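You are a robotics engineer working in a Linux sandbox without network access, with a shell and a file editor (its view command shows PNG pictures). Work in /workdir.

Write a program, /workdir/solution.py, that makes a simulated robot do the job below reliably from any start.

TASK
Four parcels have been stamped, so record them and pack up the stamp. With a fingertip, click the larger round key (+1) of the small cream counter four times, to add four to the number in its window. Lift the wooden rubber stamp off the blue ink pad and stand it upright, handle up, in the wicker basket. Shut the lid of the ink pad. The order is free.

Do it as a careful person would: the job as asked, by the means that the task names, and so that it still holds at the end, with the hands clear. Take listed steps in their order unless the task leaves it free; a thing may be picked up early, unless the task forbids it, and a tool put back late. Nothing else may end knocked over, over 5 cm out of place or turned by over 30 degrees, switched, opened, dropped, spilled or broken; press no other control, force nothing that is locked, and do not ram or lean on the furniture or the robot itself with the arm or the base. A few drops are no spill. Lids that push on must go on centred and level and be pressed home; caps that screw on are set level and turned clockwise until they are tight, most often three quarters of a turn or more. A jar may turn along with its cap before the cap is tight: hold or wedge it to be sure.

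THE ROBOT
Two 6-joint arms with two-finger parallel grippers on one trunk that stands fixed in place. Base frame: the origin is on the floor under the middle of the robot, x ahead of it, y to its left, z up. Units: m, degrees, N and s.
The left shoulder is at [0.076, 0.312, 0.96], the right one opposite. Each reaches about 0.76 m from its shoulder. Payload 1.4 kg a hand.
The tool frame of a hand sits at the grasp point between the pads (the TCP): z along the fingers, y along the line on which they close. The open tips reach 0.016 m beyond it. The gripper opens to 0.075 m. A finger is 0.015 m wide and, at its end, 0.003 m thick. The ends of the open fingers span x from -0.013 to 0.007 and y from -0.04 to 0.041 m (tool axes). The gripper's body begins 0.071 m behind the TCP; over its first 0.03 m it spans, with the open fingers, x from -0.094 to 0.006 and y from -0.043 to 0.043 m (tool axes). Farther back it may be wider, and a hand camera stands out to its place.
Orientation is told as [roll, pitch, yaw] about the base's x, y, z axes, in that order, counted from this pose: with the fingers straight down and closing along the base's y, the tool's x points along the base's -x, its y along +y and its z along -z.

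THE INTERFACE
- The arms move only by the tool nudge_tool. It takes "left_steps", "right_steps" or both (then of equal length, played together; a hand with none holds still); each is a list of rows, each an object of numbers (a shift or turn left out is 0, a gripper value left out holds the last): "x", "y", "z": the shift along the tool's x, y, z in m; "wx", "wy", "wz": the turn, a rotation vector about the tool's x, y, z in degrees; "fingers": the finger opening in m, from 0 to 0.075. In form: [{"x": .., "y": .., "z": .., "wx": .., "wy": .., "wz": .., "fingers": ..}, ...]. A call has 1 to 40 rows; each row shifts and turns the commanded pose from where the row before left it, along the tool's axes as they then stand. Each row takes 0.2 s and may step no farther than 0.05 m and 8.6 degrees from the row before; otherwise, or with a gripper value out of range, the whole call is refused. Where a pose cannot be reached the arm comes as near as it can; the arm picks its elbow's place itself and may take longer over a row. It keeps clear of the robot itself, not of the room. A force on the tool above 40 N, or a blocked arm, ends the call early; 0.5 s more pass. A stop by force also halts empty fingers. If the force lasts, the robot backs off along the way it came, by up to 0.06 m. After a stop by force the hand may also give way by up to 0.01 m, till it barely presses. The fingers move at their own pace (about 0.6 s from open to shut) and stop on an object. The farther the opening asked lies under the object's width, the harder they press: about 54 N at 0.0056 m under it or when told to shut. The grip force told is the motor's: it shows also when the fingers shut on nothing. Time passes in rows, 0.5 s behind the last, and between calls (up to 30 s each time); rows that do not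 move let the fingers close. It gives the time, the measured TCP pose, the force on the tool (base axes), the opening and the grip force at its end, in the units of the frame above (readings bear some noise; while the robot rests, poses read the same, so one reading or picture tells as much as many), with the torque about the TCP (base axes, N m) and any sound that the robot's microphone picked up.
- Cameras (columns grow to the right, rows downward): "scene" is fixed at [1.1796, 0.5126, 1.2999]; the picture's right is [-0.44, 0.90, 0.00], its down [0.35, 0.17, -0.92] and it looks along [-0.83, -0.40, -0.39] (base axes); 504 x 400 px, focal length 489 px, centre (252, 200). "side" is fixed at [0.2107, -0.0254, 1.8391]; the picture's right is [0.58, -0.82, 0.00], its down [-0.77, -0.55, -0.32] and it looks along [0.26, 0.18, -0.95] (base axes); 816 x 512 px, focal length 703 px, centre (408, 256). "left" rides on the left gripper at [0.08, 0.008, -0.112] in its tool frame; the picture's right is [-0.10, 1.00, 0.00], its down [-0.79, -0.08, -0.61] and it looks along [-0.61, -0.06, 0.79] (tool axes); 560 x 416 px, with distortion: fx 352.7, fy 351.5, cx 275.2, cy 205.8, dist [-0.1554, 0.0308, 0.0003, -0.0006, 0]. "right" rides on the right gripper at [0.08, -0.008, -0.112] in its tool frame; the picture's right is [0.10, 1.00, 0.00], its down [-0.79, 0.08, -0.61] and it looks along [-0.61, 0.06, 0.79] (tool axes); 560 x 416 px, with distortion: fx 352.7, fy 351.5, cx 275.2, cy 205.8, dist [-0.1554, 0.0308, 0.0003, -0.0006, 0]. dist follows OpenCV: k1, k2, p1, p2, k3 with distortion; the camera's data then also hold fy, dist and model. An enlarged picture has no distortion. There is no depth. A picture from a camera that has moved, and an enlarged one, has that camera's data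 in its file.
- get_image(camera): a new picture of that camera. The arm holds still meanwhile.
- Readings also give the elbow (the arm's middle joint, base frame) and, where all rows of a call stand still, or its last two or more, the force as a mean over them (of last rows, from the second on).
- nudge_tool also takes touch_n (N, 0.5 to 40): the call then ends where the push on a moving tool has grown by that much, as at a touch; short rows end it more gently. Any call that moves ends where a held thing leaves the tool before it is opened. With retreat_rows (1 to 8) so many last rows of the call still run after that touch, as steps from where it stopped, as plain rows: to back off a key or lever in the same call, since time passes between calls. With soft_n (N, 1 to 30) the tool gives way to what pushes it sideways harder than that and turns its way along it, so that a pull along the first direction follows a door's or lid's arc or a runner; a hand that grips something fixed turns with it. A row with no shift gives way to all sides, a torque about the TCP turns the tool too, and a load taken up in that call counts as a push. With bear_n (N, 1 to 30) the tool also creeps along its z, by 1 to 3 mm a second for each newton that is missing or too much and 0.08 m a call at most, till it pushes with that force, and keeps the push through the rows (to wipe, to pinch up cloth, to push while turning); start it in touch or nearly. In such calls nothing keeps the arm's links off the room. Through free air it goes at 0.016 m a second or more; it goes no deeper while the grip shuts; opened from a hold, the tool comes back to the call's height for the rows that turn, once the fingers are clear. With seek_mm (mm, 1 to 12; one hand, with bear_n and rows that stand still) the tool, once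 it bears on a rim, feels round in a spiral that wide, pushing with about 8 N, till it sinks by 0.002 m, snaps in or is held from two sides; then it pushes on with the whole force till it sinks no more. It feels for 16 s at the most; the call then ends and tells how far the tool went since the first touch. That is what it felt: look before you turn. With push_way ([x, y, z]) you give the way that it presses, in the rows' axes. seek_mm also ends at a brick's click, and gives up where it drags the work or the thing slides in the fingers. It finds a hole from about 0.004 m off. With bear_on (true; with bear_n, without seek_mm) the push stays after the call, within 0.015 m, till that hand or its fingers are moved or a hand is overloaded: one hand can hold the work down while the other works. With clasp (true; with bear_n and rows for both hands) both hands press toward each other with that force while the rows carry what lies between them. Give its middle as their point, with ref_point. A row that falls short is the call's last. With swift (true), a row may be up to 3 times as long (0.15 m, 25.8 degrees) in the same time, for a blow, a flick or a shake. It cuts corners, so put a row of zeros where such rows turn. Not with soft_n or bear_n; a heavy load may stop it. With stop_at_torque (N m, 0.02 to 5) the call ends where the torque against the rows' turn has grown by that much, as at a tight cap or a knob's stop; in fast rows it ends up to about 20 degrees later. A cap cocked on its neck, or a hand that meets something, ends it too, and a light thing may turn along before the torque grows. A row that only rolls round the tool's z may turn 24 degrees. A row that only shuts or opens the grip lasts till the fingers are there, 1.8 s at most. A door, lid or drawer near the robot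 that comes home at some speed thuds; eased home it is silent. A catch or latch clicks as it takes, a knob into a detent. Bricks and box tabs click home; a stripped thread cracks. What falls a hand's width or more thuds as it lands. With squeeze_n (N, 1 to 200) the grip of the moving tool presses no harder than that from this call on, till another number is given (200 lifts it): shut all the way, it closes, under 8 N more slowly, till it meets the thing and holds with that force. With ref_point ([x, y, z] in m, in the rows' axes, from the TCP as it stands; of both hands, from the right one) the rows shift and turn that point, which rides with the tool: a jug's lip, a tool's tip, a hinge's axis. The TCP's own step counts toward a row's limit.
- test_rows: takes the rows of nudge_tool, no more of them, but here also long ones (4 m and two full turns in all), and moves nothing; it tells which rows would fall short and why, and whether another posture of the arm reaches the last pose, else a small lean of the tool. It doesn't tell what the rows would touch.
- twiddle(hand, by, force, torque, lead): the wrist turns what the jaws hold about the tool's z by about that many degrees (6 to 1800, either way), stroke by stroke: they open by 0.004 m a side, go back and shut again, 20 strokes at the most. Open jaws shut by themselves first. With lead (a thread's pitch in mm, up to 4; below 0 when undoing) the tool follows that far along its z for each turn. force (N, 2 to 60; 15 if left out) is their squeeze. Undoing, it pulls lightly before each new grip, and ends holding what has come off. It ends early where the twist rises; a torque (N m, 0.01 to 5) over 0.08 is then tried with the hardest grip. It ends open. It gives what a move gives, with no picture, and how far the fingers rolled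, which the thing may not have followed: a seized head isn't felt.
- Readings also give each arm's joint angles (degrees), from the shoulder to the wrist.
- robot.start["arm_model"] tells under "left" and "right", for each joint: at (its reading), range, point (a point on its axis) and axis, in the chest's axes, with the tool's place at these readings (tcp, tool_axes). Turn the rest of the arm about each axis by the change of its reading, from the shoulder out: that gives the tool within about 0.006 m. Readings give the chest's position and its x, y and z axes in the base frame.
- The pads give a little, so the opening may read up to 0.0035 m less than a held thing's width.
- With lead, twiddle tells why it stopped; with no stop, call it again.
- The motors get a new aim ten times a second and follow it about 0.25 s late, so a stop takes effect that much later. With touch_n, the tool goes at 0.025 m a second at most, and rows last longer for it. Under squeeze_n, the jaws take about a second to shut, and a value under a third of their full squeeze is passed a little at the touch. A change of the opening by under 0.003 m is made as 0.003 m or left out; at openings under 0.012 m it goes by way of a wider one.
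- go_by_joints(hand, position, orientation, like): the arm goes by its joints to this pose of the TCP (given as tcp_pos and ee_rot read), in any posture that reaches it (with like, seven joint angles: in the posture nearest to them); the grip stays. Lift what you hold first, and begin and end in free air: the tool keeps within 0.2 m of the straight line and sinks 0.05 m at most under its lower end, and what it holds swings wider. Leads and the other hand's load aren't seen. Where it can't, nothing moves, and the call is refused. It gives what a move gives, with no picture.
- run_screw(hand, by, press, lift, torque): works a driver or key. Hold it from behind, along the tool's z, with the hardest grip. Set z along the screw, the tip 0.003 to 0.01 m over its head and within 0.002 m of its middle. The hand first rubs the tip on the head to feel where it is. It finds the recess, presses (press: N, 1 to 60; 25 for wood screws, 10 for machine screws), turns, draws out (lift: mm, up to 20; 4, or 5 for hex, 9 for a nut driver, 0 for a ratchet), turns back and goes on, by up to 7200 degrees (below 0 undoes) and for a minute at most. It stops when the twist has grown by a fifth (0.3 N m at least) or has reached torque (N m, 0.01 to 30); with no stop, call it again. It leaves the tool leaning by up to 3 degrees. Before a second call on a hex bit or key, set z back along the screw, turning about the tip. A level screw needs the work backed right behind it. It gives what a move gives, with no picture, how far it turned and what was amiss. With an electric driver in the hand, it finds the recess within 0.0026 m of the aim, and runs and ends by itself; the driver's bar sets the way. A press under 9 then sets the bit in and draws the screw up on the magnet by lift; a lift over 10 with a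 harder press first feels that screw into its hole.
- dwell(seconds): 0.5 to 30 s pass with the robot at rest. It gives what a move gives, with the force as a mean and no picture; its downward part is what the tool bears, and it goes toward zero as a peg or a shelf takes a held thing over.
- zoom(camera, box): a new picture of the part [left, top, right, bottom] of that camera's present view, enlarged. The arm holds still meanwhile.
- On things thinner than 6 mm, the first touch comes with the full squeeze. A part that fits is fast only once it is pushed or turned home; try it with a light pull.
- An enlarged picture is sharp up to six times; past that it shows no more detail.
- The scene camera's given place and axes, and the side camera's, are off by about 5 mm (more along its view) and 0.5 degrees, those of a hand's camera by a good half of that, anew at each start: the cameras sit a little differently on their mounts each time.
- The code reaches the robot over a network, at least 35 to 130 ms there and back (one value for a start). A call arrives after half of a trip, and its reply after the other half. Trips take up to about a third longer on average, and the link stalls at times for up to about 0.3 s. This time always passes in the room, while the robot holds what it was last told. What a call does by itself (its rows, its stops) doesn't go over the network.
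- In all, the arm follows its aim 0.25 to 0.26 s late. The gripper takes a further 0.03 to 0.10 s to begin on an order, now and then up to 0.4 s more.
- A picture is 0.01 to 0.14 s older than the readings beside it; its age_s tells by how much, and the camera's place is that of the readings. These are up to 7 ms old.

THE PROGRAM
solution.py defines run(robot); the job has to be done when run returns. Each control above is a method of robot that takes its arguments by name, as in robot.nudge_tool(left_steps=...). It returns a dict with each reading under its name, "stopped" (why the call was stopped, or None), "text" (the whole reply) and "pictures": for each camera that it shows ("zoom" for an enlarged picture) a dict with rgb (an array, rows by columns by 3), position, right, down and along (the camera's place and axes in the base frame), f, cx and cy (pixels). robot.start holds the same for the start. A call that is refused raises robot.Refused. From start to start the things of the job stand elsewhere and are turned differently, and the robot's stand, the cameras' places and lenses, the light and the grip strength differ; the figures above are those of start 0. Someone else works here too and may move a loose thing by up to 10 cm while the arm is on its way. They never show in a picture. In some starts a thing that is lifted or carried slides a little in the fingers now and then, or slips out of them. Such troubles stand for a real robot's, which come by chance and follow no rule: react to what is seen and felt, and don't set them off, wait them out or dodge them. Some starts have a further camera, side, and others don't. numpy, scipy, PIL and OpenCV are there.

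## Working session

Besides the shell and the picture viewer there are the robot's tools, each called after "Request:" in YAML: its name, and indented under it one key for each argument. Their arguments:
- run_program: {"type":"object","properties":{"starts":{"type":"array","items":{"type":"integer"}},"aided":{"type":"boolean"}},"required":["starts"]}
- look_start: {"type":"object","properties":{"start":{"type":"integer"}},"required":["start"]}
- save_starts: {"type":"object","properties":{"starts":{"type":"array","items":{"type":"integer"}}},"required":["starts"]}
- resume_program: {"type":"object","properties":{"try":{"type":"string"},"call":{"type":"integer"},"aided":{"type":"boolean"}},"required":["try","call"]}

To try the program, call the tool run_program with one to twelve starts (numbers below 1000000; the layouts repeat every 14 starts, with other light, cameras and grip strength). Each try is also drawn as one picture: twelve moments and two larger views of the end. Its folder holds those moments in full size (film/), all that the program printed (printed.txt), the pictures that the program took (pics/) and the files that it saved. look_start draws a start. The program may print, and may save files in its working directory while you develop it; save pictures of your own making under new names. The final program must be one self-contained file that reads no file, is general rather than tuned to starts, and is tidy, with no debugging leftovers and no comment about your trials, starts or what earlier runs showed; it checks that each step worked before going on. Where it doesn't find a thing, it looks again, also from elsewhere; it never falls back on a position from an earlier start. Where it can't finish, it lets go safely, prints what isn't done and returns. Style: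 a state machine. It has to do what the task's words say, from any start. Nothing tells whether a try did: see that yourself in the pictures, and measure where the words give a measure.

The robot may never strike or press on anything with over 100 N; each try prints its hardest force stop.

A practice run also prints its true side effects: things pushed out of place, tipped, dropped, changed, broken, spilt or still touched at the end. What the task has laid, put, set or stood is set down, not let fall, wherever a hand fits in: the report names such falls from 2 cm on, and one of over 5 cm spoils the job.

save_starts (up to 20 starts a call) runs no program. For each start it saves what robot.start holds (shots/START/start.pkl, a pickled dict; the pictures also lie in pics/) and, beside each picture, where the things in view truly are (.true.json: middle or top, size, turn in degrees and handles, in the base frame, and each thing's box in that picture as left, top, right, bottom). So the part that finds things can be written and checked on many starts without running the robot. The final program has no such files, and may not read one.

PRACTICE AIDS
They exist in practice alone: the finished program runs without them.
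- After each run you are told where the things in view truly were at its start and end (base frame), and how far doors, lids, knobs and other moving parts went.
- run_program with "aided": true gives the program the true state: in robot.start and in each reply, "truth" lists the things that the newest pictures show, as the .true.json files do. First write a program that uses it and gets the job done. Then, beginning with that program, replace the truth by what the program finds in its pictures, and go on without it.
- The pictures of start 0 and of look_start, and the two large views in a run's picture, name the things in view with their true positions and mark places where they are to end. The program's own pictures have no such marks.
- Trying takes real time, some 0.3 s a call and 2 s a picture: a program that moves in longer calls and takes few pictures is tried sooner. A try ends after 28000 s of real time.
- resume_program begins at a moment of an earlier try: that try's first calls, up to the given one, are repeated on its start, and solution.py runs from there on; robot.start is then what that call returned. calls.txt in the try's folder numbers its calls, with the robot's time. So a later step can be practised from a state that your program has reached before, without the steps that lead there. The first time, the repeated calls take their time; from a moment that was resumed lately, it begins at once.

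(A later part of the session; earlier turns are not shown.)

View /workdir/tmp/all_scene.png

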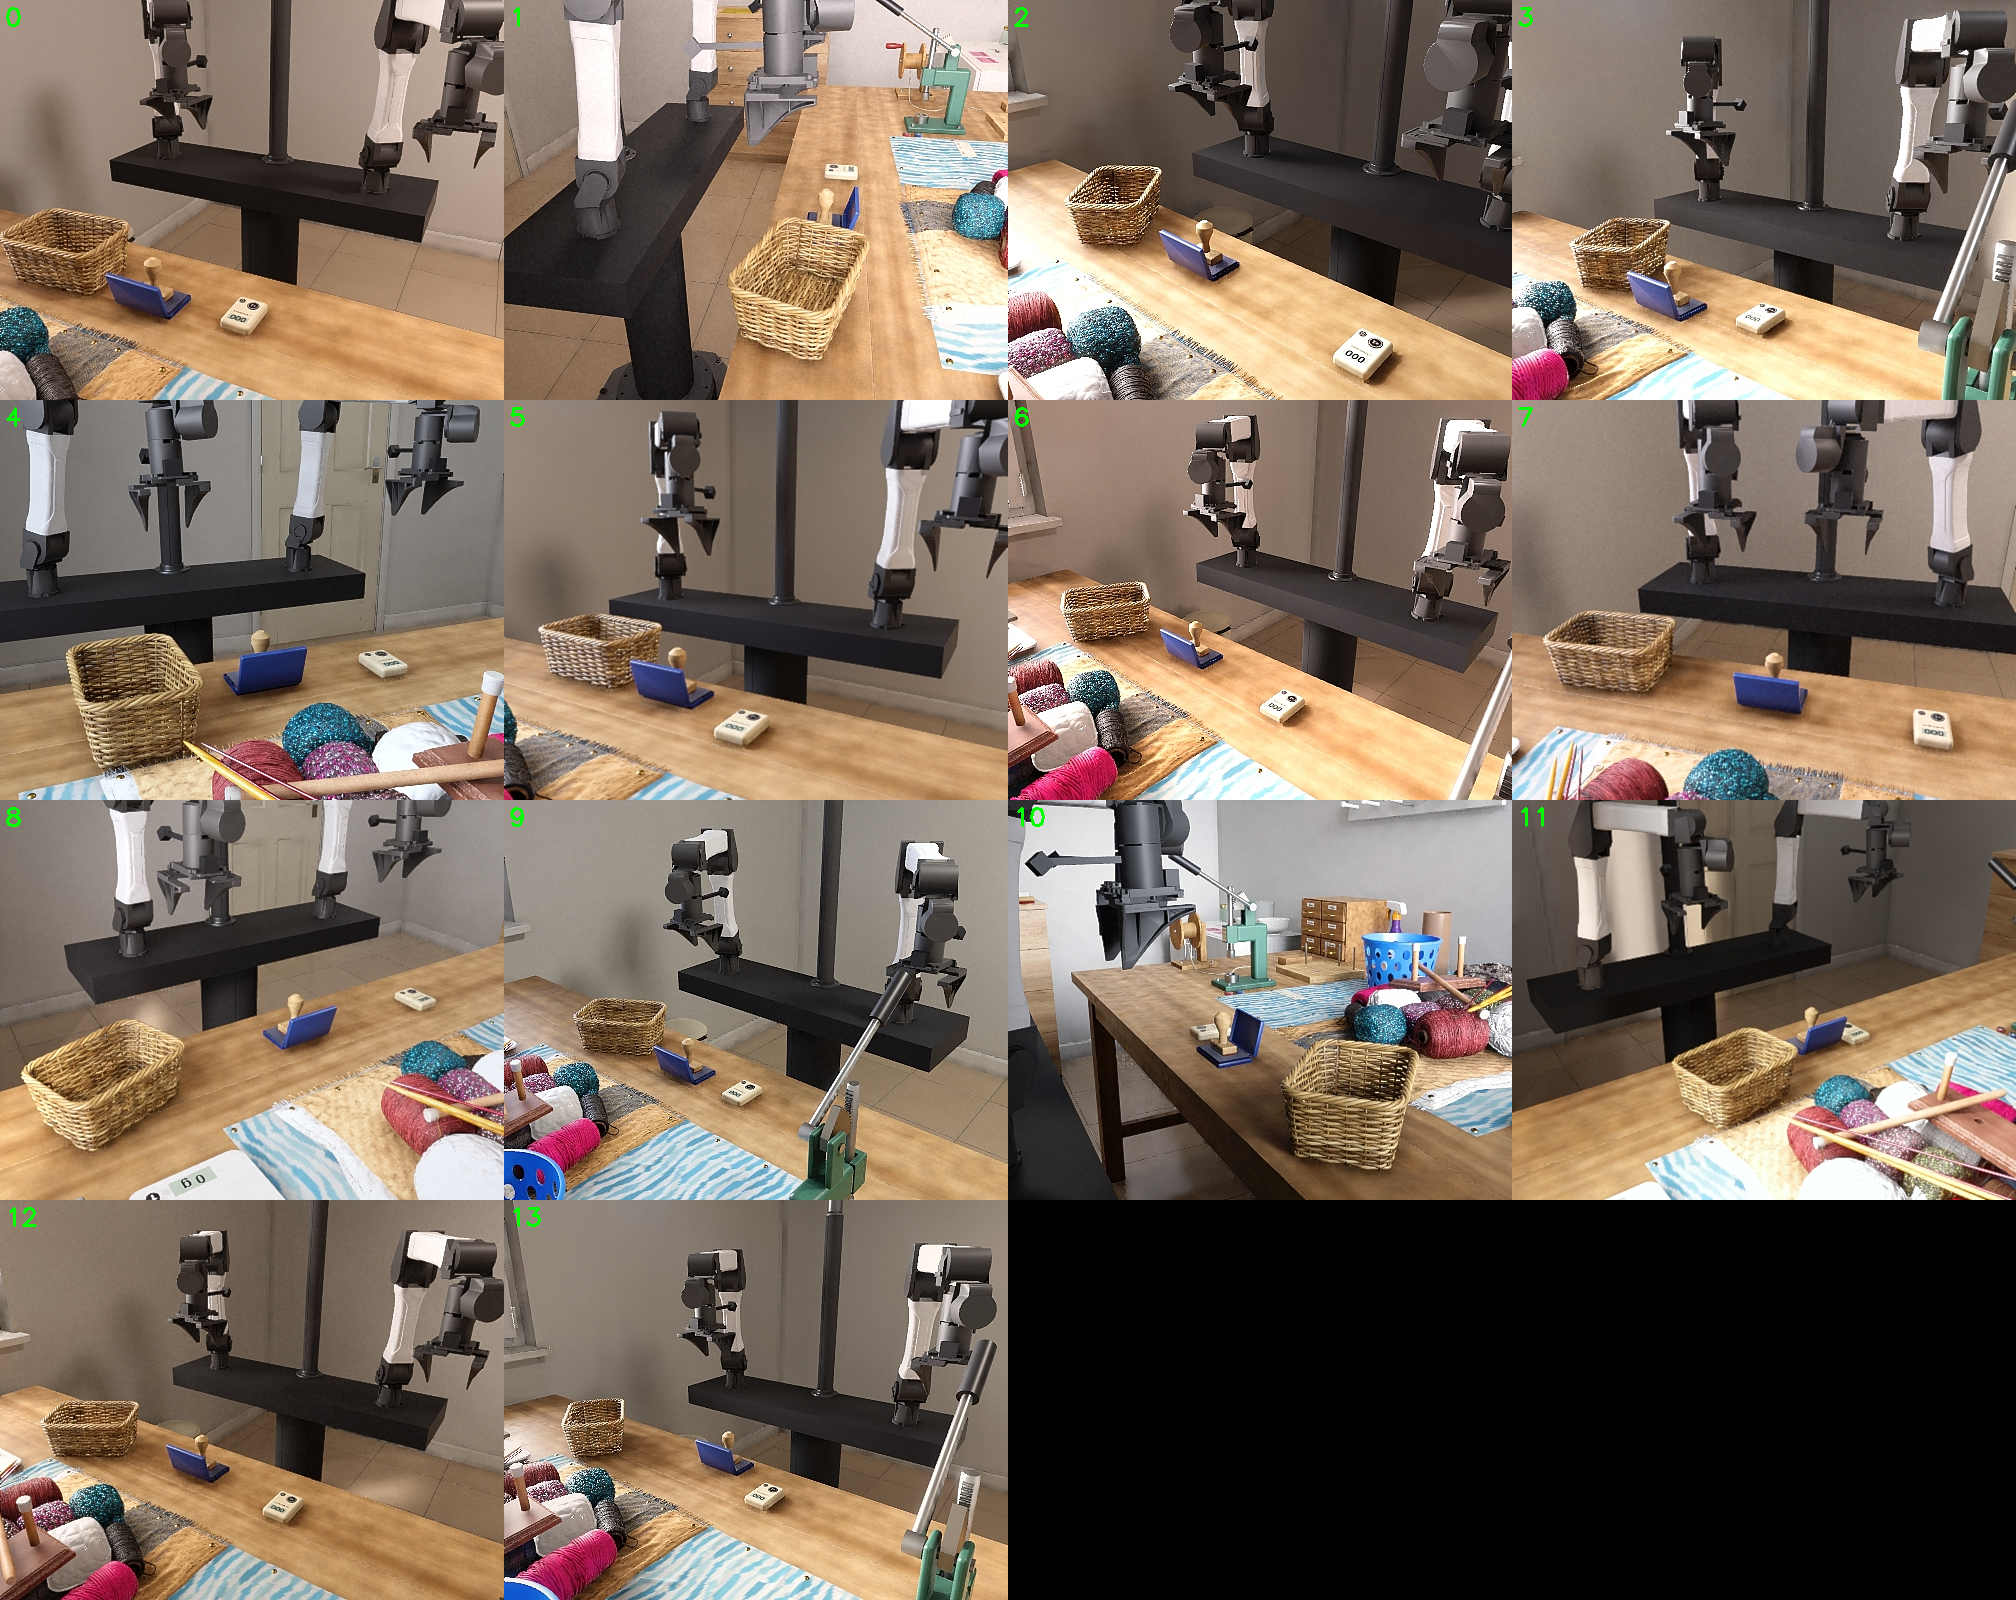

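View /workdir/tmp/all_side.png

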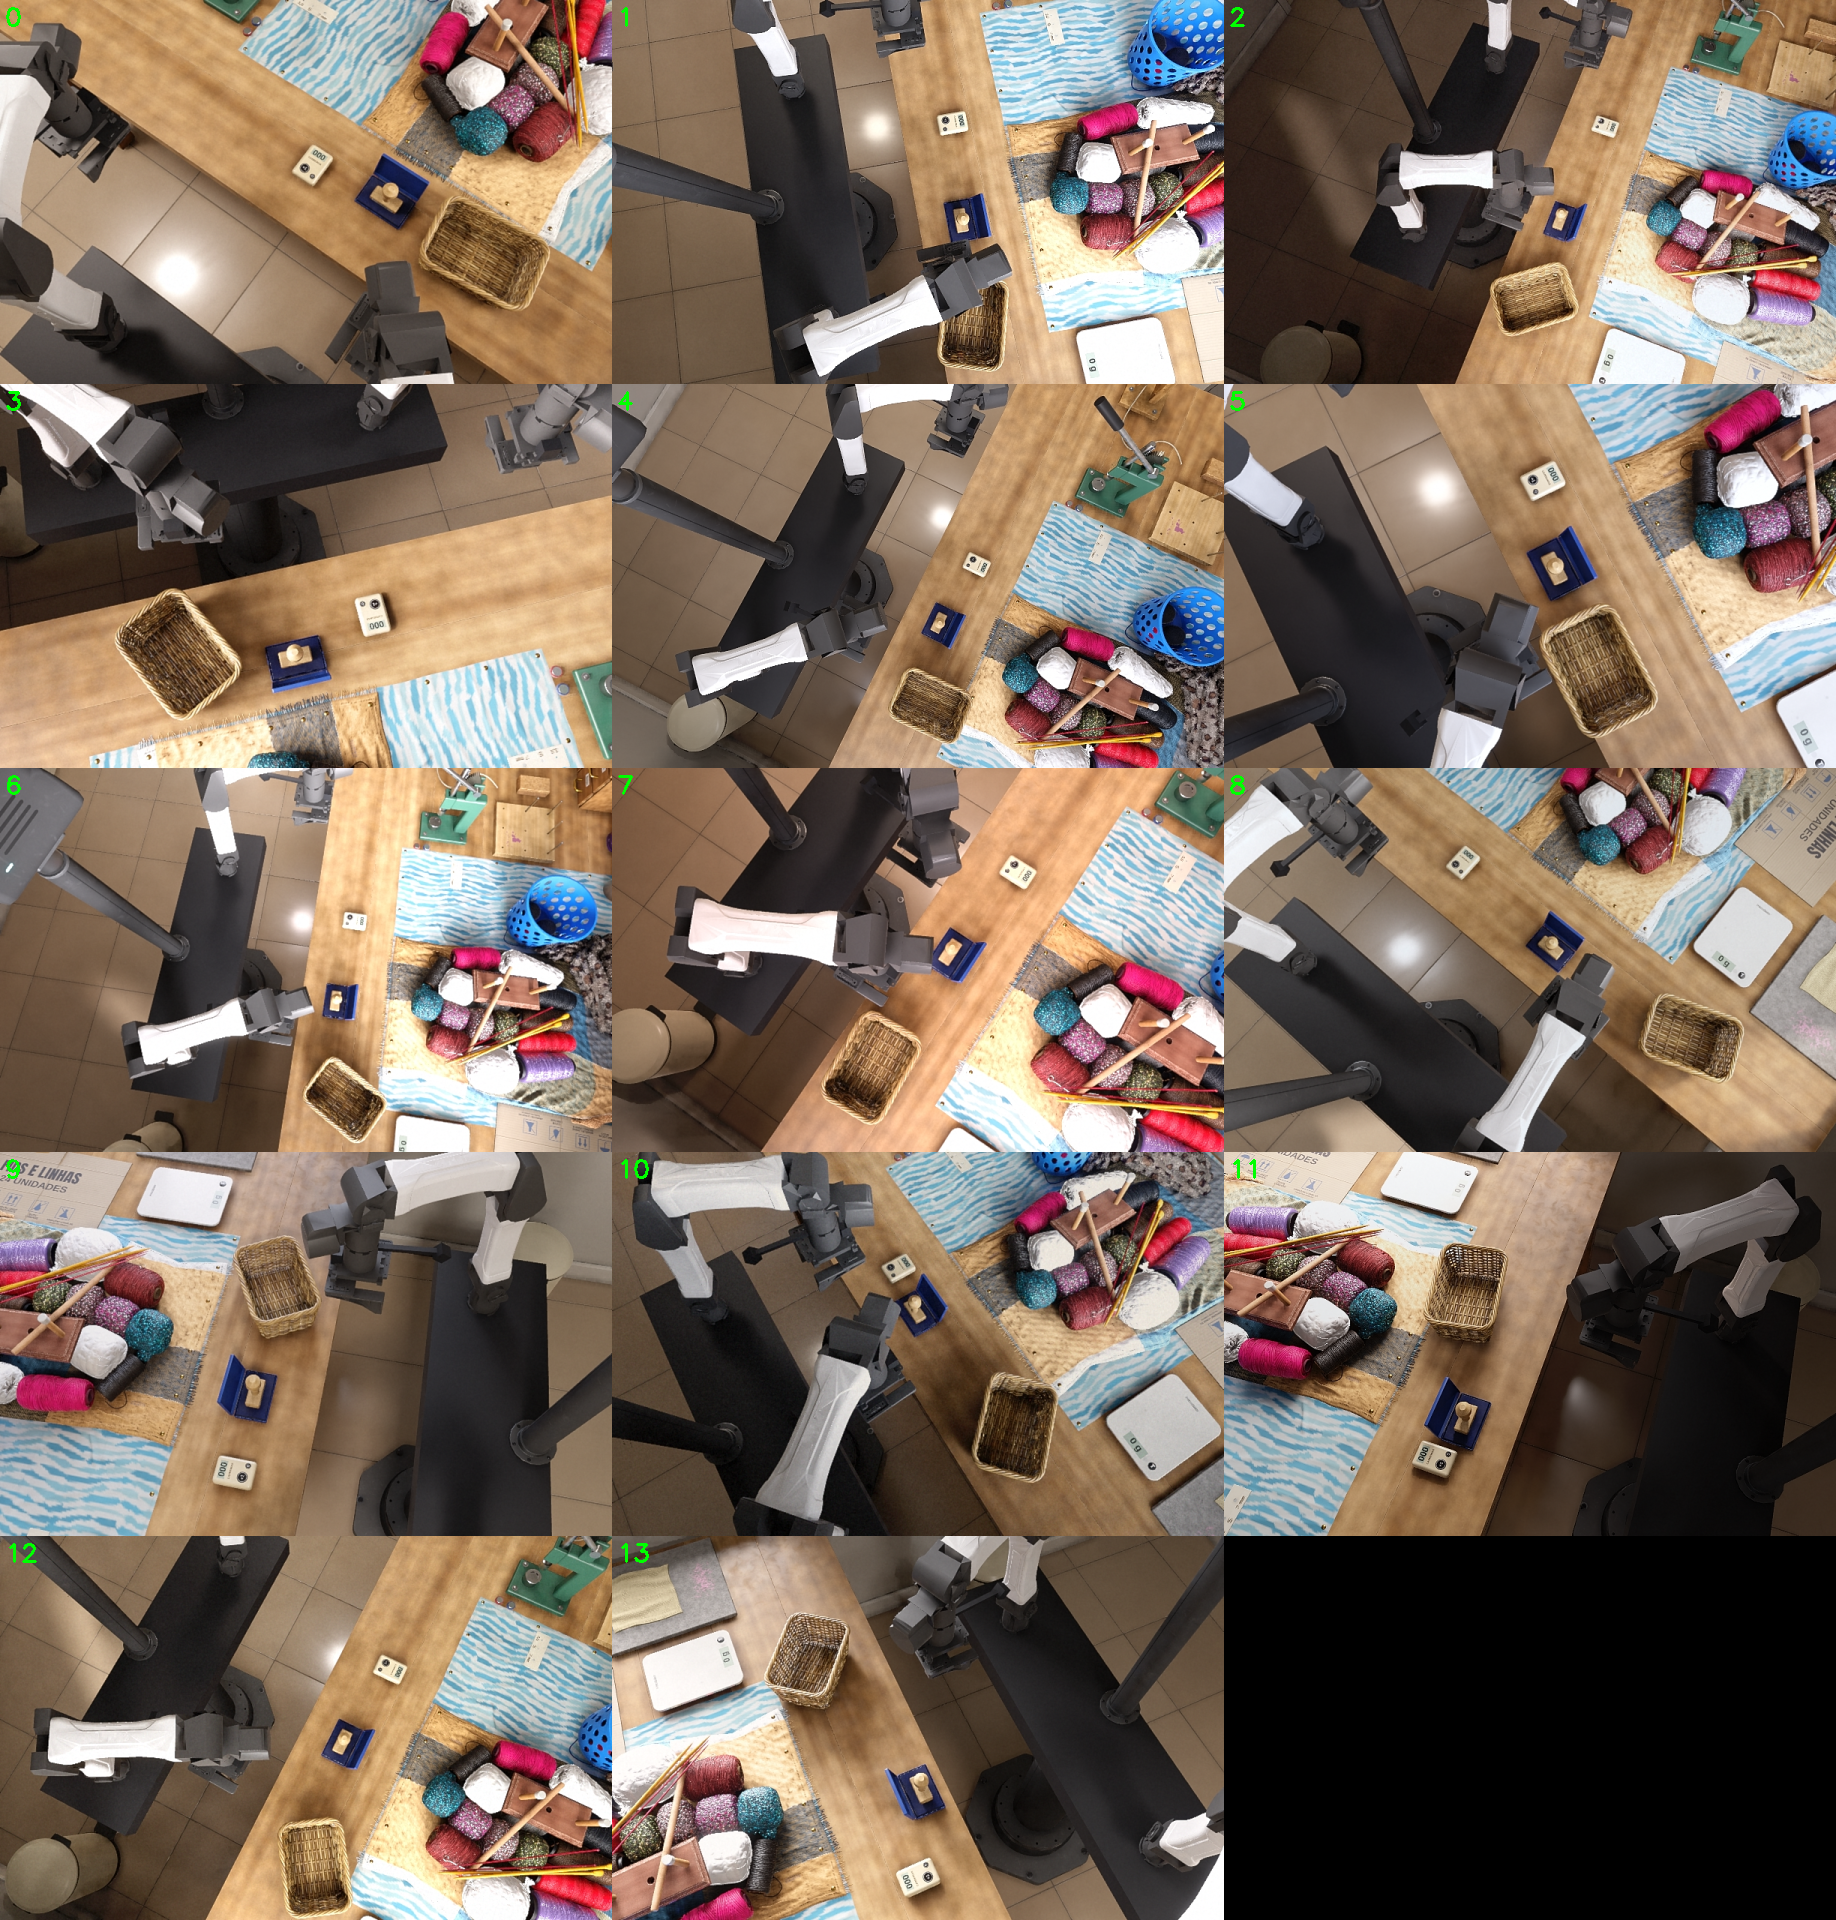

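Request:
save_starts:
  starts: [14,15,16,17,18,19,20,21,22,23,24,25,26,27,1001,2002,30003,400004,555555,987654]

```text
shots/14: start.pkl, pics/000_scene.true.json, pics/000_right.true.json, pics/000_left.true.json, pics/000_side.true.json
shots/15: start.pkl, pics/000_scene.true.json, pics/000_right.true.json, pics/000_left.true.json, pics/000_side.true.json
shots/16: start.pkl, pics/000_scene.true.json, pics/000_right.true.json, pics/000_left.true.json, pics/000_side.true.json
shots/17: start.pkl, pics/000_scene.true.json, pics/000_right.true.json, pics/000_left.true.json, pics/000_side.true.json
shots/18: start.pkl, pics/000_scene.true.json, pics/000_right.true.json, pics/000_left.true.json, pics/000_side.true.json
shots/19: start.pkl, pics/000_scene.true.json, pics/000_right.true.json, pics/000_left.true.json, pics/000_side.true.json
shots/20: start.pkl, pics/000_scene.true.json, pics/000_right.true.json, pics/000_left.true.json, pics/000_side.true.json
shots/21: start.pkl, pics/000_scene.true.json, pics/000_right.true.json, pics/000_left.true.json, pics/000_side.true.json
shots/22: start.pkl, pics/000_scene.true.json, pics/000_right.true.json, pics/000_left.true.json, pics/000_side.true.json
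shots/23: start.pkl, pics/000_scene.true.json, pics/000_right.true.json, pics/000_left.true.json, pics/000_side.true.json
shots/24: start.pkl, pics/000_scene.true.json, pics/000_right.true.json, pics/000_left.true.json, pics/000_side.true.json
shots/25: start.pkl, pics/000_scene.true.json, pics/000_right.true.json, pics/000_left.true.json, pics/000_side.true.json
shots/26: start.pkl, pics/000_scene.true.json, pics/000_right.true.json, pics/000_left.true.json, pics/000_side.true.json
shots/27: start.pkl, pics/000_scene.true.json, pics/000_right.true.json, pics/000_left.true.json, pics/000_side.true.json
shots/1001: start.pkl, pics/000_scene.true.json, pics/000_right.true.json, pics/000_left.true.json, pics/000_side.true.json
shots/2002: start.pkl, pics/000_scene.true.json, pics/000_right.true.json, pics/000_left.true.json, pics/000_side.true.json
shots/30003: start.pkl, pics/000_scene.true.json, pics/000_right.true.json, pics/000_left.true.json, pics/000_side.true.json
shots/400004: start.pkl, pics/000_scene.true.json, pics/000_right.true.json, pics/000_left.true.json, pics/000_side.true.json
shots/555555: start.pkl, pics/000_scene.true.json, pics/000_right.true.json, pics/000_left.true.json, pics/000_side.true.json
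shots/987654: start.pkl, pics/000_scene.true.json, pics/000_right.true.json, pics/000_left.true.json, pics/000_side.true.json
```

```bash
cd /workdir; python3 -c "
import pickle, numpy as np, json
for s in list(range(14,28))+[1001,2002,30003,400004,555555,987654]:
    d=pickle.load(open(f'shots/{s}/start.pkl','rb'))
    seen={}
    for c in ('scene','side','left','right'):
        t=json.load(open(f'shots/{s}/pics/000_{c}.true.json'))['things']
        for o in t:
            if 'centre' in o: seen.setdefault(o['name'],o)
    print(s,s%14,d['pictures']['scene']['position'],d['pictures']['side']['position'],[(n[:8],seen[n]['centre'][:2],seen[n].get('yaw')) for n in ('row key of the counter','ink pad','work basket')])
"
python3 -c "
import pickle, numpy as np, json, cv2
for c,cols,sc in (('left',4,0.8),('right',4,0.8)):
    ims=[]
    for s in range(12):
        d=pickle.load(open(f'shots/{s}/start.pkl','rb'))
        im=d['pictures'][c]['rgb'][:,:,::-1].copy()
        im=cv2.resize(im,None,fx=sc,fy=sc,interpolation=cv2.INTER_AREA)
        cv2.putText(im,str(s),(5,25),0,0.8,(0,255,0),2)
        ims.append(im)
        p=d['pictures'][c]; print(c,s,p['f'],p.get('fy'),p['cx'],p['cy'],p.get('dist'),p.get('model'),p['rgb'].shape)
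    cv2.imwrite(f'tmp/all_{c}.png',np.vstack([np.hstack(ims[i:i+cols]) for i in range(0,len(ims),cols)]))
"
```

```text
14 0 [1.1853 0.4786 1.3274] [0.6852 0.3139 1.8196] [('row key ', [0.542, 0.208], None), ('ink pad', [0.582, 0.03], -90.0), ('work bas', [0.576, -0.178], 96.0)]
15 1 [ 1.0179 -0.5623  1.2585] [ 0.5644 -0.1639  1.8344] [('row key ', [0.442, 0.158], None), ('ink pad', [0.43, -0.116], -90.0), ('work bas', [0.405, -0.359], 74.0)]
16 2 [1.2309 0.0532 1.1817] [ 0.4207 -0.3114  1.8458] [('row key ', [0.442, 0.258], None), ('ink pad', [0.43, -0.104], -90.0), ('work bas', [0.442, -0.358], -143.0)]
17 3 [ 0.9508 -0.5486  1.1586] [ 0.5883 -0.203   1.7259] [('row key ', [0.442, 0.208], None), ('ink pad', [0.509, 0.03], -90.0), ('work bas', [0.462, -0.176], -152.0)]
18 4 [ 1.1748 -0.3518  1.1941] [0.3879 0.3849 1.8368] [('row key ', [0.492, 0.258], None), ('ink pad', [0.48, 0.029], -90.0), ('work bas', [0.556, -0.191], 2.0)]
19 5 [1.0326 0.5522 1.2728] [0.1875 0.3789 1.7952] [('row key ', [0.492, 0.208], None), ('ink pad', [0.449, 0.03], -90.0), ('work bas', [0.431, -0.175], 90.0)]
20 6 [ 1.2555 -0.9436  1.3987] [ 0.3024 -0.1682  1.9203] [('row key ', [0.492, 0.208], None), ('ink pad', [0.48, -0.082], -90.0), ('work bas', [0.537, -0.363], 150.0)]
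21 7 [1.149  0.0202 1.2531] [ 0.5027 -0.0675  1.829 ] [('row key ', [0.442, 0.258], None), ('ink pad', [0.43, -0.016], -90.0), ('work bas', [0.427, -0.334], 94.0)]
22 8 [ 1.318  -0.1422  1.3218] [ 0.2794 -0.2992  1.9245] [('row key ', [0.492, 0.208], None), ('ink pad', [0.48, -0.125], -90.0), ('work bas', [0.513, -0.512], 110.0)]
23 9 [ 1.1738 -0.4687  1.1588] [ 0.2271 -0.0858  1.8784] [('row key ', [0.492, 0.158], None), ('ink pad', [0.508, -0.02], -90.0), ('work bas', [0.514, -0.266], -61.0)]
24 10 [ 1.0603 -0.5982  1.2686] [ 0.1377 -0.0061  1.8841] [('row key ', [0.492, 0.208], None), ('ink pad', [0.48, 0.068], -90.0), ('work bas', [0.508, -0.299], 42.0)]
25 11 [ 1.1994 -0.4545  1.1878] [0.1566 0.0135 1.8545] [('row key ', [0.542, 0.158], None), ('ink pad', [0.53, 0.053], -90.0), ('work bas', [0.628, -0.212], -80.0)]
26 12 [ 1.0981 -0.5961  1.3319] [ 0.5933 -0.0351  1.9272] [('row key ', [0.542, 0.258], None), ('ink pad', [0.53, 0.012], -90.0), ('work bas', [0.599, -0.292], 124.0)]
27 13 [ 1.2844 -0.1722  1.3212] [ 0.2765 -0.1426  1.9107] [('row key ', [0.492, 0.158], None), ('ink pad', [0.429, -0.02], -90.0), ('work bas', [0.547, -0.404], -127.0)]
1001 7 [ 0.9773 -0.5898  1.2517] [ 0.3384 -0.1851  1.8489] [('row key ', [0.442, 0.258], None), ('ink pad', [0.43, -0.016], -90.0), ('work bas', [0.427, -0.334], 94.0)]
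2002 0 [ 1.1102 -0.4657  1.1878] [0.5263 0.166  1.8713] [('row key ', [0.542, 0.208], None), ('ink pad', [0.582, 0.03], -90.0), ('work bas', [0.576, -0.178], 96.0)]
30003 1 [ 1.18   -0.073   1.2286] [ 0.5212 -0.1722  1.844 ] [('row key ', [0.442, 0.158], None), ('ink pad', [0.43, -0.116], -90.0), ('work bas', [0.405, -0.359], 74.0)]
400004 10 [ 1.3125 -0.1951  1.1755] [0.2356 0.0037 1.9079] [('row key ', [0.492, 0.208], None), ('ink pad', [0.48, 0.068], -90.0), ('work bas', [0.508, -0.299], 42.0)]
555555 7 [1.1385 0.1414 1.2141] [ 0.3914 -0.0506  1.8439] [('row key ', [0.442, 0.258], None), ('ink pad', [0.43, -0.016], -90.0), ('work bas', [0.427, -0.334], 94.0)]
987654 10 [ 1.0583 -0.5945  1.2798] [ 0.2612 -0.1837  1.8872] [('row key ', [0.492, 0.208], None), ('ink pad', [0.48, 0.068], -90.0), ('work bas', [0.508, -0.299], 42.0)]
left 0 352.7 351.5 275.2 205.8 [-0.1554  0.0308  0.0003 -0.0006  0.    ] radial (416, 560, 3)
left 1 352.7 351.5 275.2 205.8 [-0.1554  0.0308  0.0003 -0.0006  0.    ] radial (416, 560, 3)
left 2 352.7 351.5 275.2 205.8 [-0.1554  0.0308  0.0003 -0.0006  0.    ] radial (416, 560, 3)
left 3 352.7 351.5 275.2 205.8 [-0.1554  0.0308  0.0003 -0.0006  0.    ] radial (416, 560, 3)
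left 4 352.7 351.5 275.2 205.8 [-0.1554  0.0308  0.0003 -0.0006  0.    ] radial (416, 560, 3)
left 5 352.7 351.5 275.2 205.8 [-0.1554  0.0308  0.0003 -0.0006  0.    ] radial (416, 560, 3)
left 6 352.7 351.5 275.2 205.8 [-0.1554  0.0308  0.0003 -0.0006  0.    ] radial (416, 560, 3)
left 7 352.7 351.5 275.2 205.8 [-0.1554  0.0308  0.0003 -0.0006  0.    ] radial (416, 560, 3)
left 8 352.7 351.5 275.2 205.8 [-0.1554  0.0308  0.0003 -0.0006  0.    ] radial (416, 560, 3)
left 9 352.7 351.5 275.2 205.8 [-0.1554  0.0308  0.0003 -0.0006  0.    ] radial (416, 560, 3)
left 10 352.7 351.5 275.2 205.8 [-0.1554  0.0308  0.0003 -0.0006  0.    ] radial (416, 560, 3)
left 11 352.7 351.5 275.2 205.8 [-0.1554  0.0308  0.0003 -0.0006  0.    ] radial (416, 560, 3)
right 0 352.7 351.5 275.2 205.8 [-0.1554  0.0308  0.0003 -0.0006  0.    ] radial (416, 560, 3)
right 1 352.7 351.5 275.2 205.8 [-0.1554  0.0308  0.0003 -0.0006  0.    ] radial (416, 560, 3)
right 2 352.7 351.5 275.2 205.8 [-0.1554  0.0308  0.0003 -0.0006  0.    ] radial (416, 560, 3)
right 3 352.7 351.5 275.2 205.8 [-0.1554  0.0308  0.0003 -0.0006  0.    ] radial (416, 560, 3)
right 4 352.7 351.5 275.2 205.8 [-0.1554  0.0308  0.0003 -0.0006  0.    ] radial (416, 560, 3)
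right 5 352.7 351.5 275.2 205.8 [-0.1554  0.0308  0.0003 -0.0006  0.    ] radial (416, 560, 3)
right 6 352.7 351.5 275.2 205.8 [-0.1554  0.0308  0.0003 -0.0006  0.    ] radial (416, 560, 3)
right 7 352.7 351.5 275.2 205.8 [-0.1554  0.0308  0.0003 -0.0006  0.    ] radial (416, 560, 3)
right 8 352.7 351.5 275.2 205.8 [-0.1554  0.0308  0.0003 -0.0006  0.    ] radial (416, 560, 3)
right 9 352.7 351.5 275.2 205.8 [-0.1554  0.0308  0.0003 -0.0006  0.    ] radial (416, 560, 3)
right 10 352.7 351.5 275.2 205.8 [-0.1554  0.0308  0.0003 -0.0006  0.    ] radial (416, 560, 3)
right 11 352.7 351.5 275.2 205.8 [-0.1554  0.0308  0.0003 -0.0006  0.    ] radial (416, 560, 3)
```

View /workdir/tmp/all_right.png

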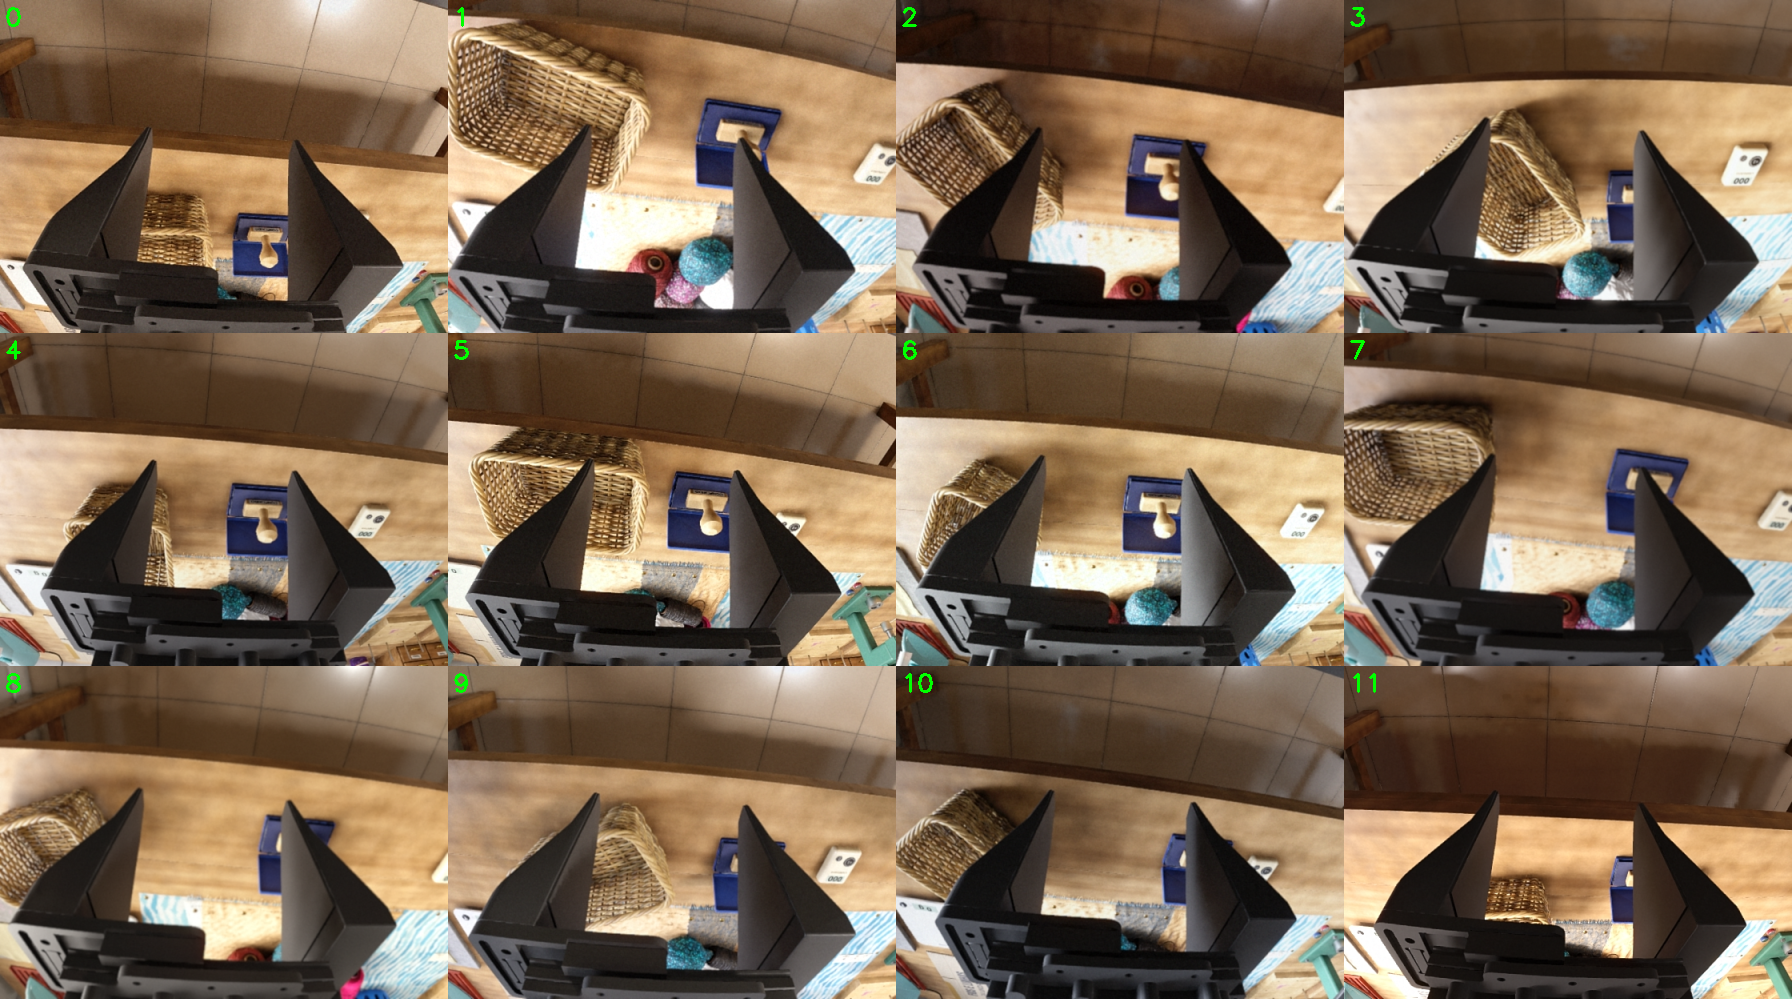

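```bash
cd /workdir; mkdir -p dev; cat > dev/kin.py <<'EOF'
import pickle, numpy as np
from scipy.spatial.transform import Rotation as Rot
from scipy.optimize import least_squares
R0=np.diag([-1.,1,-1])
def rpy(r,p,y): return Rot.from_euler('xyz',[r,p,y],degrees=True).as_matrix()@R0
class Kin:
    def __init__(s,start,hand):
        m=start['arm_model'][hand]; s.m=m
        s.at=np.array(m['at']); s.rng=np.array(m['range']); s.pt=np.array(m['point']); s.ax=np.array(m['axis'])
        s.c=np.array(start['chest position'])
    def fk(s,q):
        R=np.eye(3); t=np.zeros(3)
        for i in range(7):
            if not s.ax[i].any(): continue
            Ri=Rot.from_rotvec(s.ax[i]/np.linalg.norm(s.ax[i])*np.radians(q[i]-s.at[i])).as_matrix()
            t=t+R@(s.pt[i]-Ri@s.pt[i]); R=R@Ri
        return R@np.array(s.m['tcp'])+t+s.c, R@np.array(s.m['tool_axes']).T
    def ik(s,p,R,q0=None):
        idx=[0,1,3,4,5,6]
        q=(s.at if q0 is None else q0).copy()
        def f(x):
            q[idx]=x; pp,RR=s.fk(q)
            return np.r_[(pp-p)*1000, np.degrees(Rot.from_matrix(RR@R.T).as_rotvec())*3]
        r=least_squares(f,np.clip(q[idx],s.rng[idx,0]+1e-3,s.rng[idx,1]-1e-3),bounds=(s.rng[idx,0],s.rng[idx,1]))
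        q[idx]=r.x
        return q,np.linalg.norm(r.fun)
if __name__=='__main__':
    d=pickle.load(open('shots/0/start.pkl','rb'))
    for hand,pts in (('right',[(0.582,0.03,0.853),(0.582,0.03,0.97),(0.43,-0.116,0.853),(0.43,-0.116,0.97),(0.628,-0.212,0.85),(0.628,-0.212,0.97),(0.405,-0.359,0.85),(0.405,-0.359,0.98),(0.66,0.01,0.84),(0.66,0.01,0.89)]),('left',[(0.542,0.158,0.816),(0.542,0.158,0.88),(0.442,0.258,0.816),(0.66,0.05,0.84),(0.66,0.05,0.89)])):
        k=Kin(d,hand); sy=0.3 if hand=='left' else -0.3
        for p in pts:
            yaw=np.degrees(np.arctan2(p[1]-sy,p[0]-0.06))
            out=[]
            for tilt in (0,10,20,25,30,35,40,50):
                q,e=k.ik(np.array(p),rpy(0,-tilt,yaw))
                out.append(f'{tilt}:'+(f'e{q[3]:.0f}/w{q[4]:.0f}' if e<1 else 'no'))
            print(hand,p,round(yaw),' '.join(out))
EOF
python3 dev/kin.py
```

```text
right (0.582, 0.03, 0.853) 32 0:no 10:no 20:no 25:no 30:no 35:e33/w44 40:e52/w29 50:e73/w6
right (0.582, 0.03, 0.97) 32 0:no 10:no 20:no 25:no 30:no 35:no 40:no 50:e54/w30
right (0.43, -0.116, 0.853) 26 0:e69/w65 10:e86/w48 20:e100/w33 25:e107/w25 30:e113/w17 35:e119/w8 40:e125/w-0 50:e136/w-18
right (0.43, -0.116, 0.97) 26 0:no 10:e63/w74 20:e80/w58 25:e88/w50 30:e95/w42 35:e101/w35 40:e108/w27 50:e120/w11
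right (0.628, -0.212, 0.85) 9 0:no 10:no 20:no 25:e33/w56 30:e52/w41 35:e64/w29 40:e74/w18 50:e90/w-2
right (0.628, -0.212, 0.97) 9 0:no 10:no 20:no 25:no 30:no 35:e33/w58 40:e52/w44 50:e75/w21
right (0.405, -0.359, 0.85) -10 0:e94/w54 10:e106/w41 20:e118/w27 25:e124/w20 30:e129/w12 35:e135/w5 40:e140/w-4 50:e150/w-21
right (0.405, -0.359, 0.98) -10 0:e70/w82 10:e83/w69 20:e96/w56 25:e102/w50 30:e108/w43 35:e114/w36 40:e119/w30 50:e130/w16
right (0.66, 0.01, 0.84) 27 0:no 10:no 20:no 25:no 30:no 35:no 40:no 50:e39/w21
right (0.66, 0.01, 0.89) 27 0:no 10:no 20:no 25:no 30:no 35:no 40:no 50:e26/w33
left (0.542, 0.158, 0.816) -16 0:no 10:e47/w61 20:e72/w39 25:e81/w29 30:e89/w20 35:e96/w10 40:e103/w1 50:e114/w-18
left (0.542, 0.158, 0.88) -16 0:no 10:e30/w77 20:e63/w51 25:e73/w41 30:e82/w32 35:e90/w23 40:e97/w13 50:e110/w-5
left (0.442, 0.258, 0.816) -6 0:e85/w53 10:e99/w38 20:e112/w22 25:e118/w14 30:e124/w6 35:e130/w-2 40:e135/w-11 50:e145/w-30
left (0.66, 0.05, 0.84) -23 0:no 10:no 20:no 25:no 30:no 35:no 40:e14/w46 50:e58/w12
left (0.66, 0.05, 0.89) -23 0:no 10:no 20:no 25:no 30:no 35:no 40:no 50:e51/w21
```

```bash
cd /workdir; cat > dev/xlib.py <<'EOF'
import pickle, numpy as np, cv2
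from scipy.spatial.transform import Rotation as Rot
R0=np.diag([-1.,1,-1])
def rpy(r,p,y): return Rot.from_euler('xyz',[r,p,y],degrees=True).as_matrix()@R0
LOG=[]
class Arm:
    def __init__(s,robot,hand):
        s.robot=robot; s.hand=hand; s.take(robot.start); s.cp=s.p.copy(); s.cR=s.R.copy()
        s.base=np.array([0.06,0.3 if hand=='left' else -0.3])
    def take(s,r):
        s.r=r; s.p=np.array(r[s.hand+'_tcp_pos']); s.R=rpy(*r[s.hand+'_ee_rot'])
    def ori(s,p,tilt):
        return rpy(0,-tilt,np.degrees(np.arctan2(p[1]-s.base[1],p[0]-s.base[0])))
    def move(s,p,R=None,step=0.03,fingers=None,hold=0,tag='',**kw):
        p=np.array(p,float); R=s.cR if R is None else R
        rv=Rot.from_matrix(s.cR.T@R).as_rotvec()
        n=int(max(1,np.ceil(np.linalg.norm(p-s.cp)/step),np.ceil(np.degrees(np.linalg.norm(rv))/6)))
        rows=[]; Rc=s.cR.copy(); dR=Rot.from_rotvec(rv/n).as_matrix()
        for i in range(n):
            d=Rc.T@(p-s.cp)/n; w=np.degrees(rv/n)
            row=dict(x=d[0],y=d[1],z=d[2],wx=w[0],wy=w[1],wz=w[2])
            row={k:float(v) for k,v in row.items()}
            if fingers is not None: row['fingers']=fingers
            rows.append(row); Rc=Rc@dR
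        rows+= [dict(x=0.0)]*hold
        r=s.robot.nudge_tool(**{s.hand+'_steps':rows},**kw)
        s.cp=p; s.cR=R; s.take(r); s.rep(tag,r)
        return r
    def rep(s,tag,r):
        h=s.hand
        print(tag,h,'t',r['t'],'cmd',s.cp.round(4),'err mm',((s.p-s.cp)*1000).round(1),'rot err',np.degrees(Rot.from_matrix(s.R@s.cR.T).as_rotvec()).round(1),'F',r[h+'_contact_force'],'gap',r[h+'_finger_gap'],'stop',r['stopped'],{k:v for k,v in r.items() if 'sound' in k or 'hear' in k})
        LOG.append((tag,{k:v for k,v in r.items()}))
def snap(robot,cam,tag,box=None):
    r=robot.get_image(camera=cam) if box is None else robot.zoom(camera=cam,box=[int(b) for b in box])
    LOG.append((tag,r)); return r
def proj(pic,P):
    d=np.atleast_2d(P)-pic['position']; z=d@pic['along']; x=d@pic['right']/z; y=d@pic['down']/z
    if 'dist' in pic:
        k=pic['dist']; r2=x*x+y*y; g=1+k[0]*r2+k[1]*r2*r2
        x,y=x*g+2*k[2]*x*y+k[3]*(r2+2*x*x),y*g+k[2]*(r2+2*y*y)+2*k[3]*x*y
    return np.stack([pic['cx']+pic['f']*x,pic['cy']+pic.get('fy',pic['f'])*y],-1)
def zoom_at(robot,r,cam,P,half,tag):
    u,v=proj(r['pictures'][cam],P)[0]; H,W=r['pictures'][cam]['rgb'].shape[:2]
    hv=half*H/W
    u=np.clip(u,half,W-half); v=np.clip(v,hv,H-hv)
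    return snap(robot,cam,tag,[u-half,v-hv,u+half,v+hv])
def things(r):
    t=r['truth']; 
    if isinstance(t,dict): t=t.get('things',t)
    out={}
    for o in t:
        out[o['name']+('' if 'centre' in o else ' top')]=o
    return out
def save(): pickle.dump(LOG,open('log.pkl','wb'))
EOF
cat > dev/x1.py <<'EOF'
def run(robot):
    try: go(robot)
    finally: save()
def go(robot):
    LOG.append(('start',robot.start))
    print(robot.start['truth'])
    T=things(robot.start)
    key=np.array(T['row key of the counter']['centre']); st=np.array(T['rubber stamp']['handles'][0]); bk=np.array(T['work basket top']['top'])
    L=Arm(robot,'left'); Rr=Arm(robot,'right')
    R=L.ori(key,15)
    for h in (0.15,0.08,0.045):
        r=L.move(key+[0,0,h],R,fingers=0.0,tag=f'key{h}')
        if h==0.15: print(r['text']); print(r.keys())
        r=snap(robot,'left',f'key{h}')
        z=zoom_at(robot,r,'left',key+[0.015,-0.008,0],140,f'keyz{h}')
        if h==0.15: print(r['text']); print(z['text']); print({k:v for k,v in z['pictures']['zoom'].items() if k!='rgb'},z['pictures']['zoom']['rgb'].shape)
    r=snap(robot,'scene','scene1'); zoom_at(robot,r,'scene',key+[0,0,0.03],70,'scenez')
    r=snap(robot,'side','side1'); zoom_at(robot,r,'side',st,100,'sidez')
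    L.move(key+[-0.1,0.15,0.2],R,tag='away')
    R=Rr.ori(st,35)
    for d in (0.18,0.1,0.05):
        Rr.move(st-R[:,2]*d,R,tag=f'st{d}')
        r=snap(robot,'right',f'st{d}')
        zoom_at(robot,r,'right',st-[0,0,0.03],140,f'stz{d}')
    r=snap(robot,'scene','scene2'); zoom_at(robot,r,'scene',st+[-0.05,0,0.03],120,'scenez2')
    Rr.move(st-R[:,2]*0.2,R,tag='back')
    R=Rr.ori(bk,15)
    Rr.move(bk+[-0.03,0,0.22],R,tag='bk')
    r=snap(robot,'right','bk')
EOF
cat dev/xlib.py dev/x1.py > solution.py
```

```text
(no output)
```

Request:
run_program:
  starts: [3]
  aided: true

```text
start 3: the program ran to its end; ended at 19 s after 28 calls; force stops 0; side effects: none; picture: runs/003_start3/film.png
truly, at the start (base frame, m): row key of the counter middle [0.442, 0.208, 0.8], slid to -0.0 (shut 0.0, open 0.002); rubber stamp middle [0.509, 0.03, 0.831], turned -90.0 degrees; work basket top [0.462, -0.176, 0.788], turned -152.0 degrees; lid of the ink pad middle [0.56, 0.03, 0.822], turned to 105.1 degrees (shut 0.0, open 180.0); work basket middle [0.462, -0.176, 0.83], turned -152.0 degrees; ink pad middle [0.509, 0.03, 0.786], turned -90.0 degrees; zero key of the counter middle [0.436, 0.184, 0.8], slid to -0.0 (shut 0.0, open 0.002); lever of the button press middle [0.643, 0.582, 1.087], turned to -0.0 degrees (shut 0.0, open 62.0); row counter middle [0.46, 0.2, 0.79], turned -90.0 degrees
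truly, at the end (base frame, m): row key of the counter middle [0.442, 0.208, 0.8], slid to -0.0 (shut 0.0, open 0.002); rubber stamp middle [0.509, 0.03, 0.831], turned -90.0 degrees; work basket top [0.462, -0.176, 0.788], turned -152.0 degrees; lid of the ink pad middle [0.56, 0.03, 0.822], turned to 105.1 degrees (shut 0.0, open 180.0); work basket middle [0.462, -0.176, 0.83], turned -152.0 degrees; zero key of the counter middle [0.436, 0.184, 0.8], slid to -0.0 (shut 0.0, open 0.002); row counter middle [0.46, 0.2, 0.79], turned -90.0 degrees; ink pad middle [0.509, 0.03, 0.786], turned -90.0 degrees; ball of ladder ribbon middle [0.713, -0.046, 0.833], turned 75.0 degrees; lever of the button press middle [0.643, 0.582, 1.087], turned to -0.0 degrees (shut 0.0, open 62.0); roll of cotton twine middle [0.786, -0.163, 0.836], turned 79.0 degrees; button blank middle [0.65, 0.52, 0.785], turned -90.0 degrees; ball of ladder ribbon middle [0.793, -0.077, 0.832], turned 80.0 degrees; button blank middle [0.685, 0.52, 0.785], turned -90.0 degrees; ram of the button press middle [0.7, 0.605, 0.961], slid to 0.0 (shut 0.0, open 0.048); spool of waxed cord middle [0.745, 0.056, 0.815], turned 153.0 degrees
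truly, parts that move: row key of the counter slides from 0 (shut) to 2 (open) mm: -0 at the start, -0 to -0 on the way, -0 at the end; lid of the ink pad turns from 0 (shut) to 180 (open) degrees: 105.1 at the start, 105.1 to 105.1 on the way, 105.1 at the end; zero key of the counter slides from 0 (shut) to 2 (open) mm: -0 at the start, -0 to -0 on the way, -0 at the end; lever of the button press turns from 0 (shut) to 62 (open) degrees: -0 at the start, -0 to -0 on the way, -0 at the end; ram of the button press slides from 0 (shut) to 48 (open) mm: 0 at the start, 0 to 0 on the way, 0 at the end
 [-7.8, 2.3, -3.1]
left_wrist_torque: [-0.08, 0.03, -0.01]
left_finger_gap: 0.0
left_gripper_force: 41.5
left_joint angles: [13.4, 22.1, 0.0, 83.7, 59.6, 89.7, -0.2]
left_elbow: [0.1761, 0.2721, 1.2049]
right_tcp_pos: [0.2549, -0.0945, 1.0273]
right_ee_rot: [0.5, 0.3, 0.4]
right_contact_force: [0.8, 0.0, 0.0]
right_wrist_torque: [-0.02, 0.01, 0.0]
right_finger_gap: 0.075
right_gripper_force: 0.0
right_joint angles: [40.5, 10.3, 0.0, 82.5, 87.1, 89.5, 40.1]
right_elbow: [0.111, -0.256, 1.2201]
left joints allow a turn about the tool's z of: [120.0, -120.0]
chest position: [-0.0001, -0.0001, 0.96]
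chest axes: [[1.0, 0.0, 0.0], [0.0, 1.0, 0.0], [0.0, 0.0, 1.0]]
dict_keys(['stopped', 'text', 't', 'left_tcp_pos', 'left_ee_rot', 'left_contact_force', 'left_wrist_torque', 'left_finger_gap', 'left_gripper_force', 'left_joint angles', 'left_elbow', 'right_tcp_pos', 'right_ee_rot', 'right_contact_force', 'right_wrist_torque', 'right_finger_gap', 'right_gripper_force', 'right_joint angles', 'right_elbow', "left joints allow a turn about the tool's z of", 'chest position', 'chest axes', 'truth', 'pictures'])
taken
1.82 times; it has an f, cx and cy of its own
{'position': array([0.338 , 0.2424, 1.0401]), 'right': array([0.3262, 0.9451, 0.0202]), 'down': array([ 0.5717, -0.2143,  0.792 ]), 'along': array([ 0.7528, -0.2468, -0.6102]), 'f': 640.2, 'cx': 298.7, 'cy': 409.5, 'age_s': 0.101} (414, 560, 3)
key0.08 left t 4.7 cmd [0.442 0.208 0.88 ] err mm [ 1.  -0.4  7. ] rot err [-0.4 -0.4 -0.1] F [1.1, 0.3, 1.8] gap 0.0 stop None {}
key0.045 left t 6.0 cmd [0.442 0.208 0.845] err mm [ 2.8 -1.1  7.1] rot err [-0.4 -0.5 -0.1] F [0.5, 0.4, 2.0] gap 0.0 stop None {}
away left t 9.2 cmd [0.342 0.358 1.   ] err mm [-0.5  0.6 -4.9] rot err [0.2 0.8 0.2] F [2.8, 0.0, -1.5] gap 0.0 stop None {}
st0.18 right t 11.6 cmd [ 0.4258 -0.0311  1.0004] err mm [-2.6 -0.5  7.9] rot err [ 0.3 -0.5 -0.3] F [-3.6, -0.2, 0.7] gap 0.075 stop None {}
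st0.1 right t 13.1 cmd [ 0.4628 -0.004   0.9349] err mm [-5.3 -1.6  1.1] rot err [-0.4  0.4 -0.3] F [-7.4, -4.8, -2.0] gap 0.075 stop None {}
st0.05 right t 14.4 cmd [0.4859 0.013  0.894 ] err mm [-4.  -1.7  4.1] rot err [-0.2  0.2 -0.3] F [-7.3, -4.9, -1.6] gap 0.075 stop None {}
back right t 16.9 cmd [ 0.4166 -0.0379  1.0168] err mm [-0.3  0.3 -8. ] rot err [-0.6  0.7 -0.1] F [-0.2, 0.5, -2.9] gap 0.075 stop None {}
bk right t 18.6 cmd [ 0.432 -0.176  1.008] err mm [-2.2  1.4  1.4] rot err [ 0.2 -0.4  0.4] F [-8.3, -3.5, -5.1] gap 0.075 stop None {}
```

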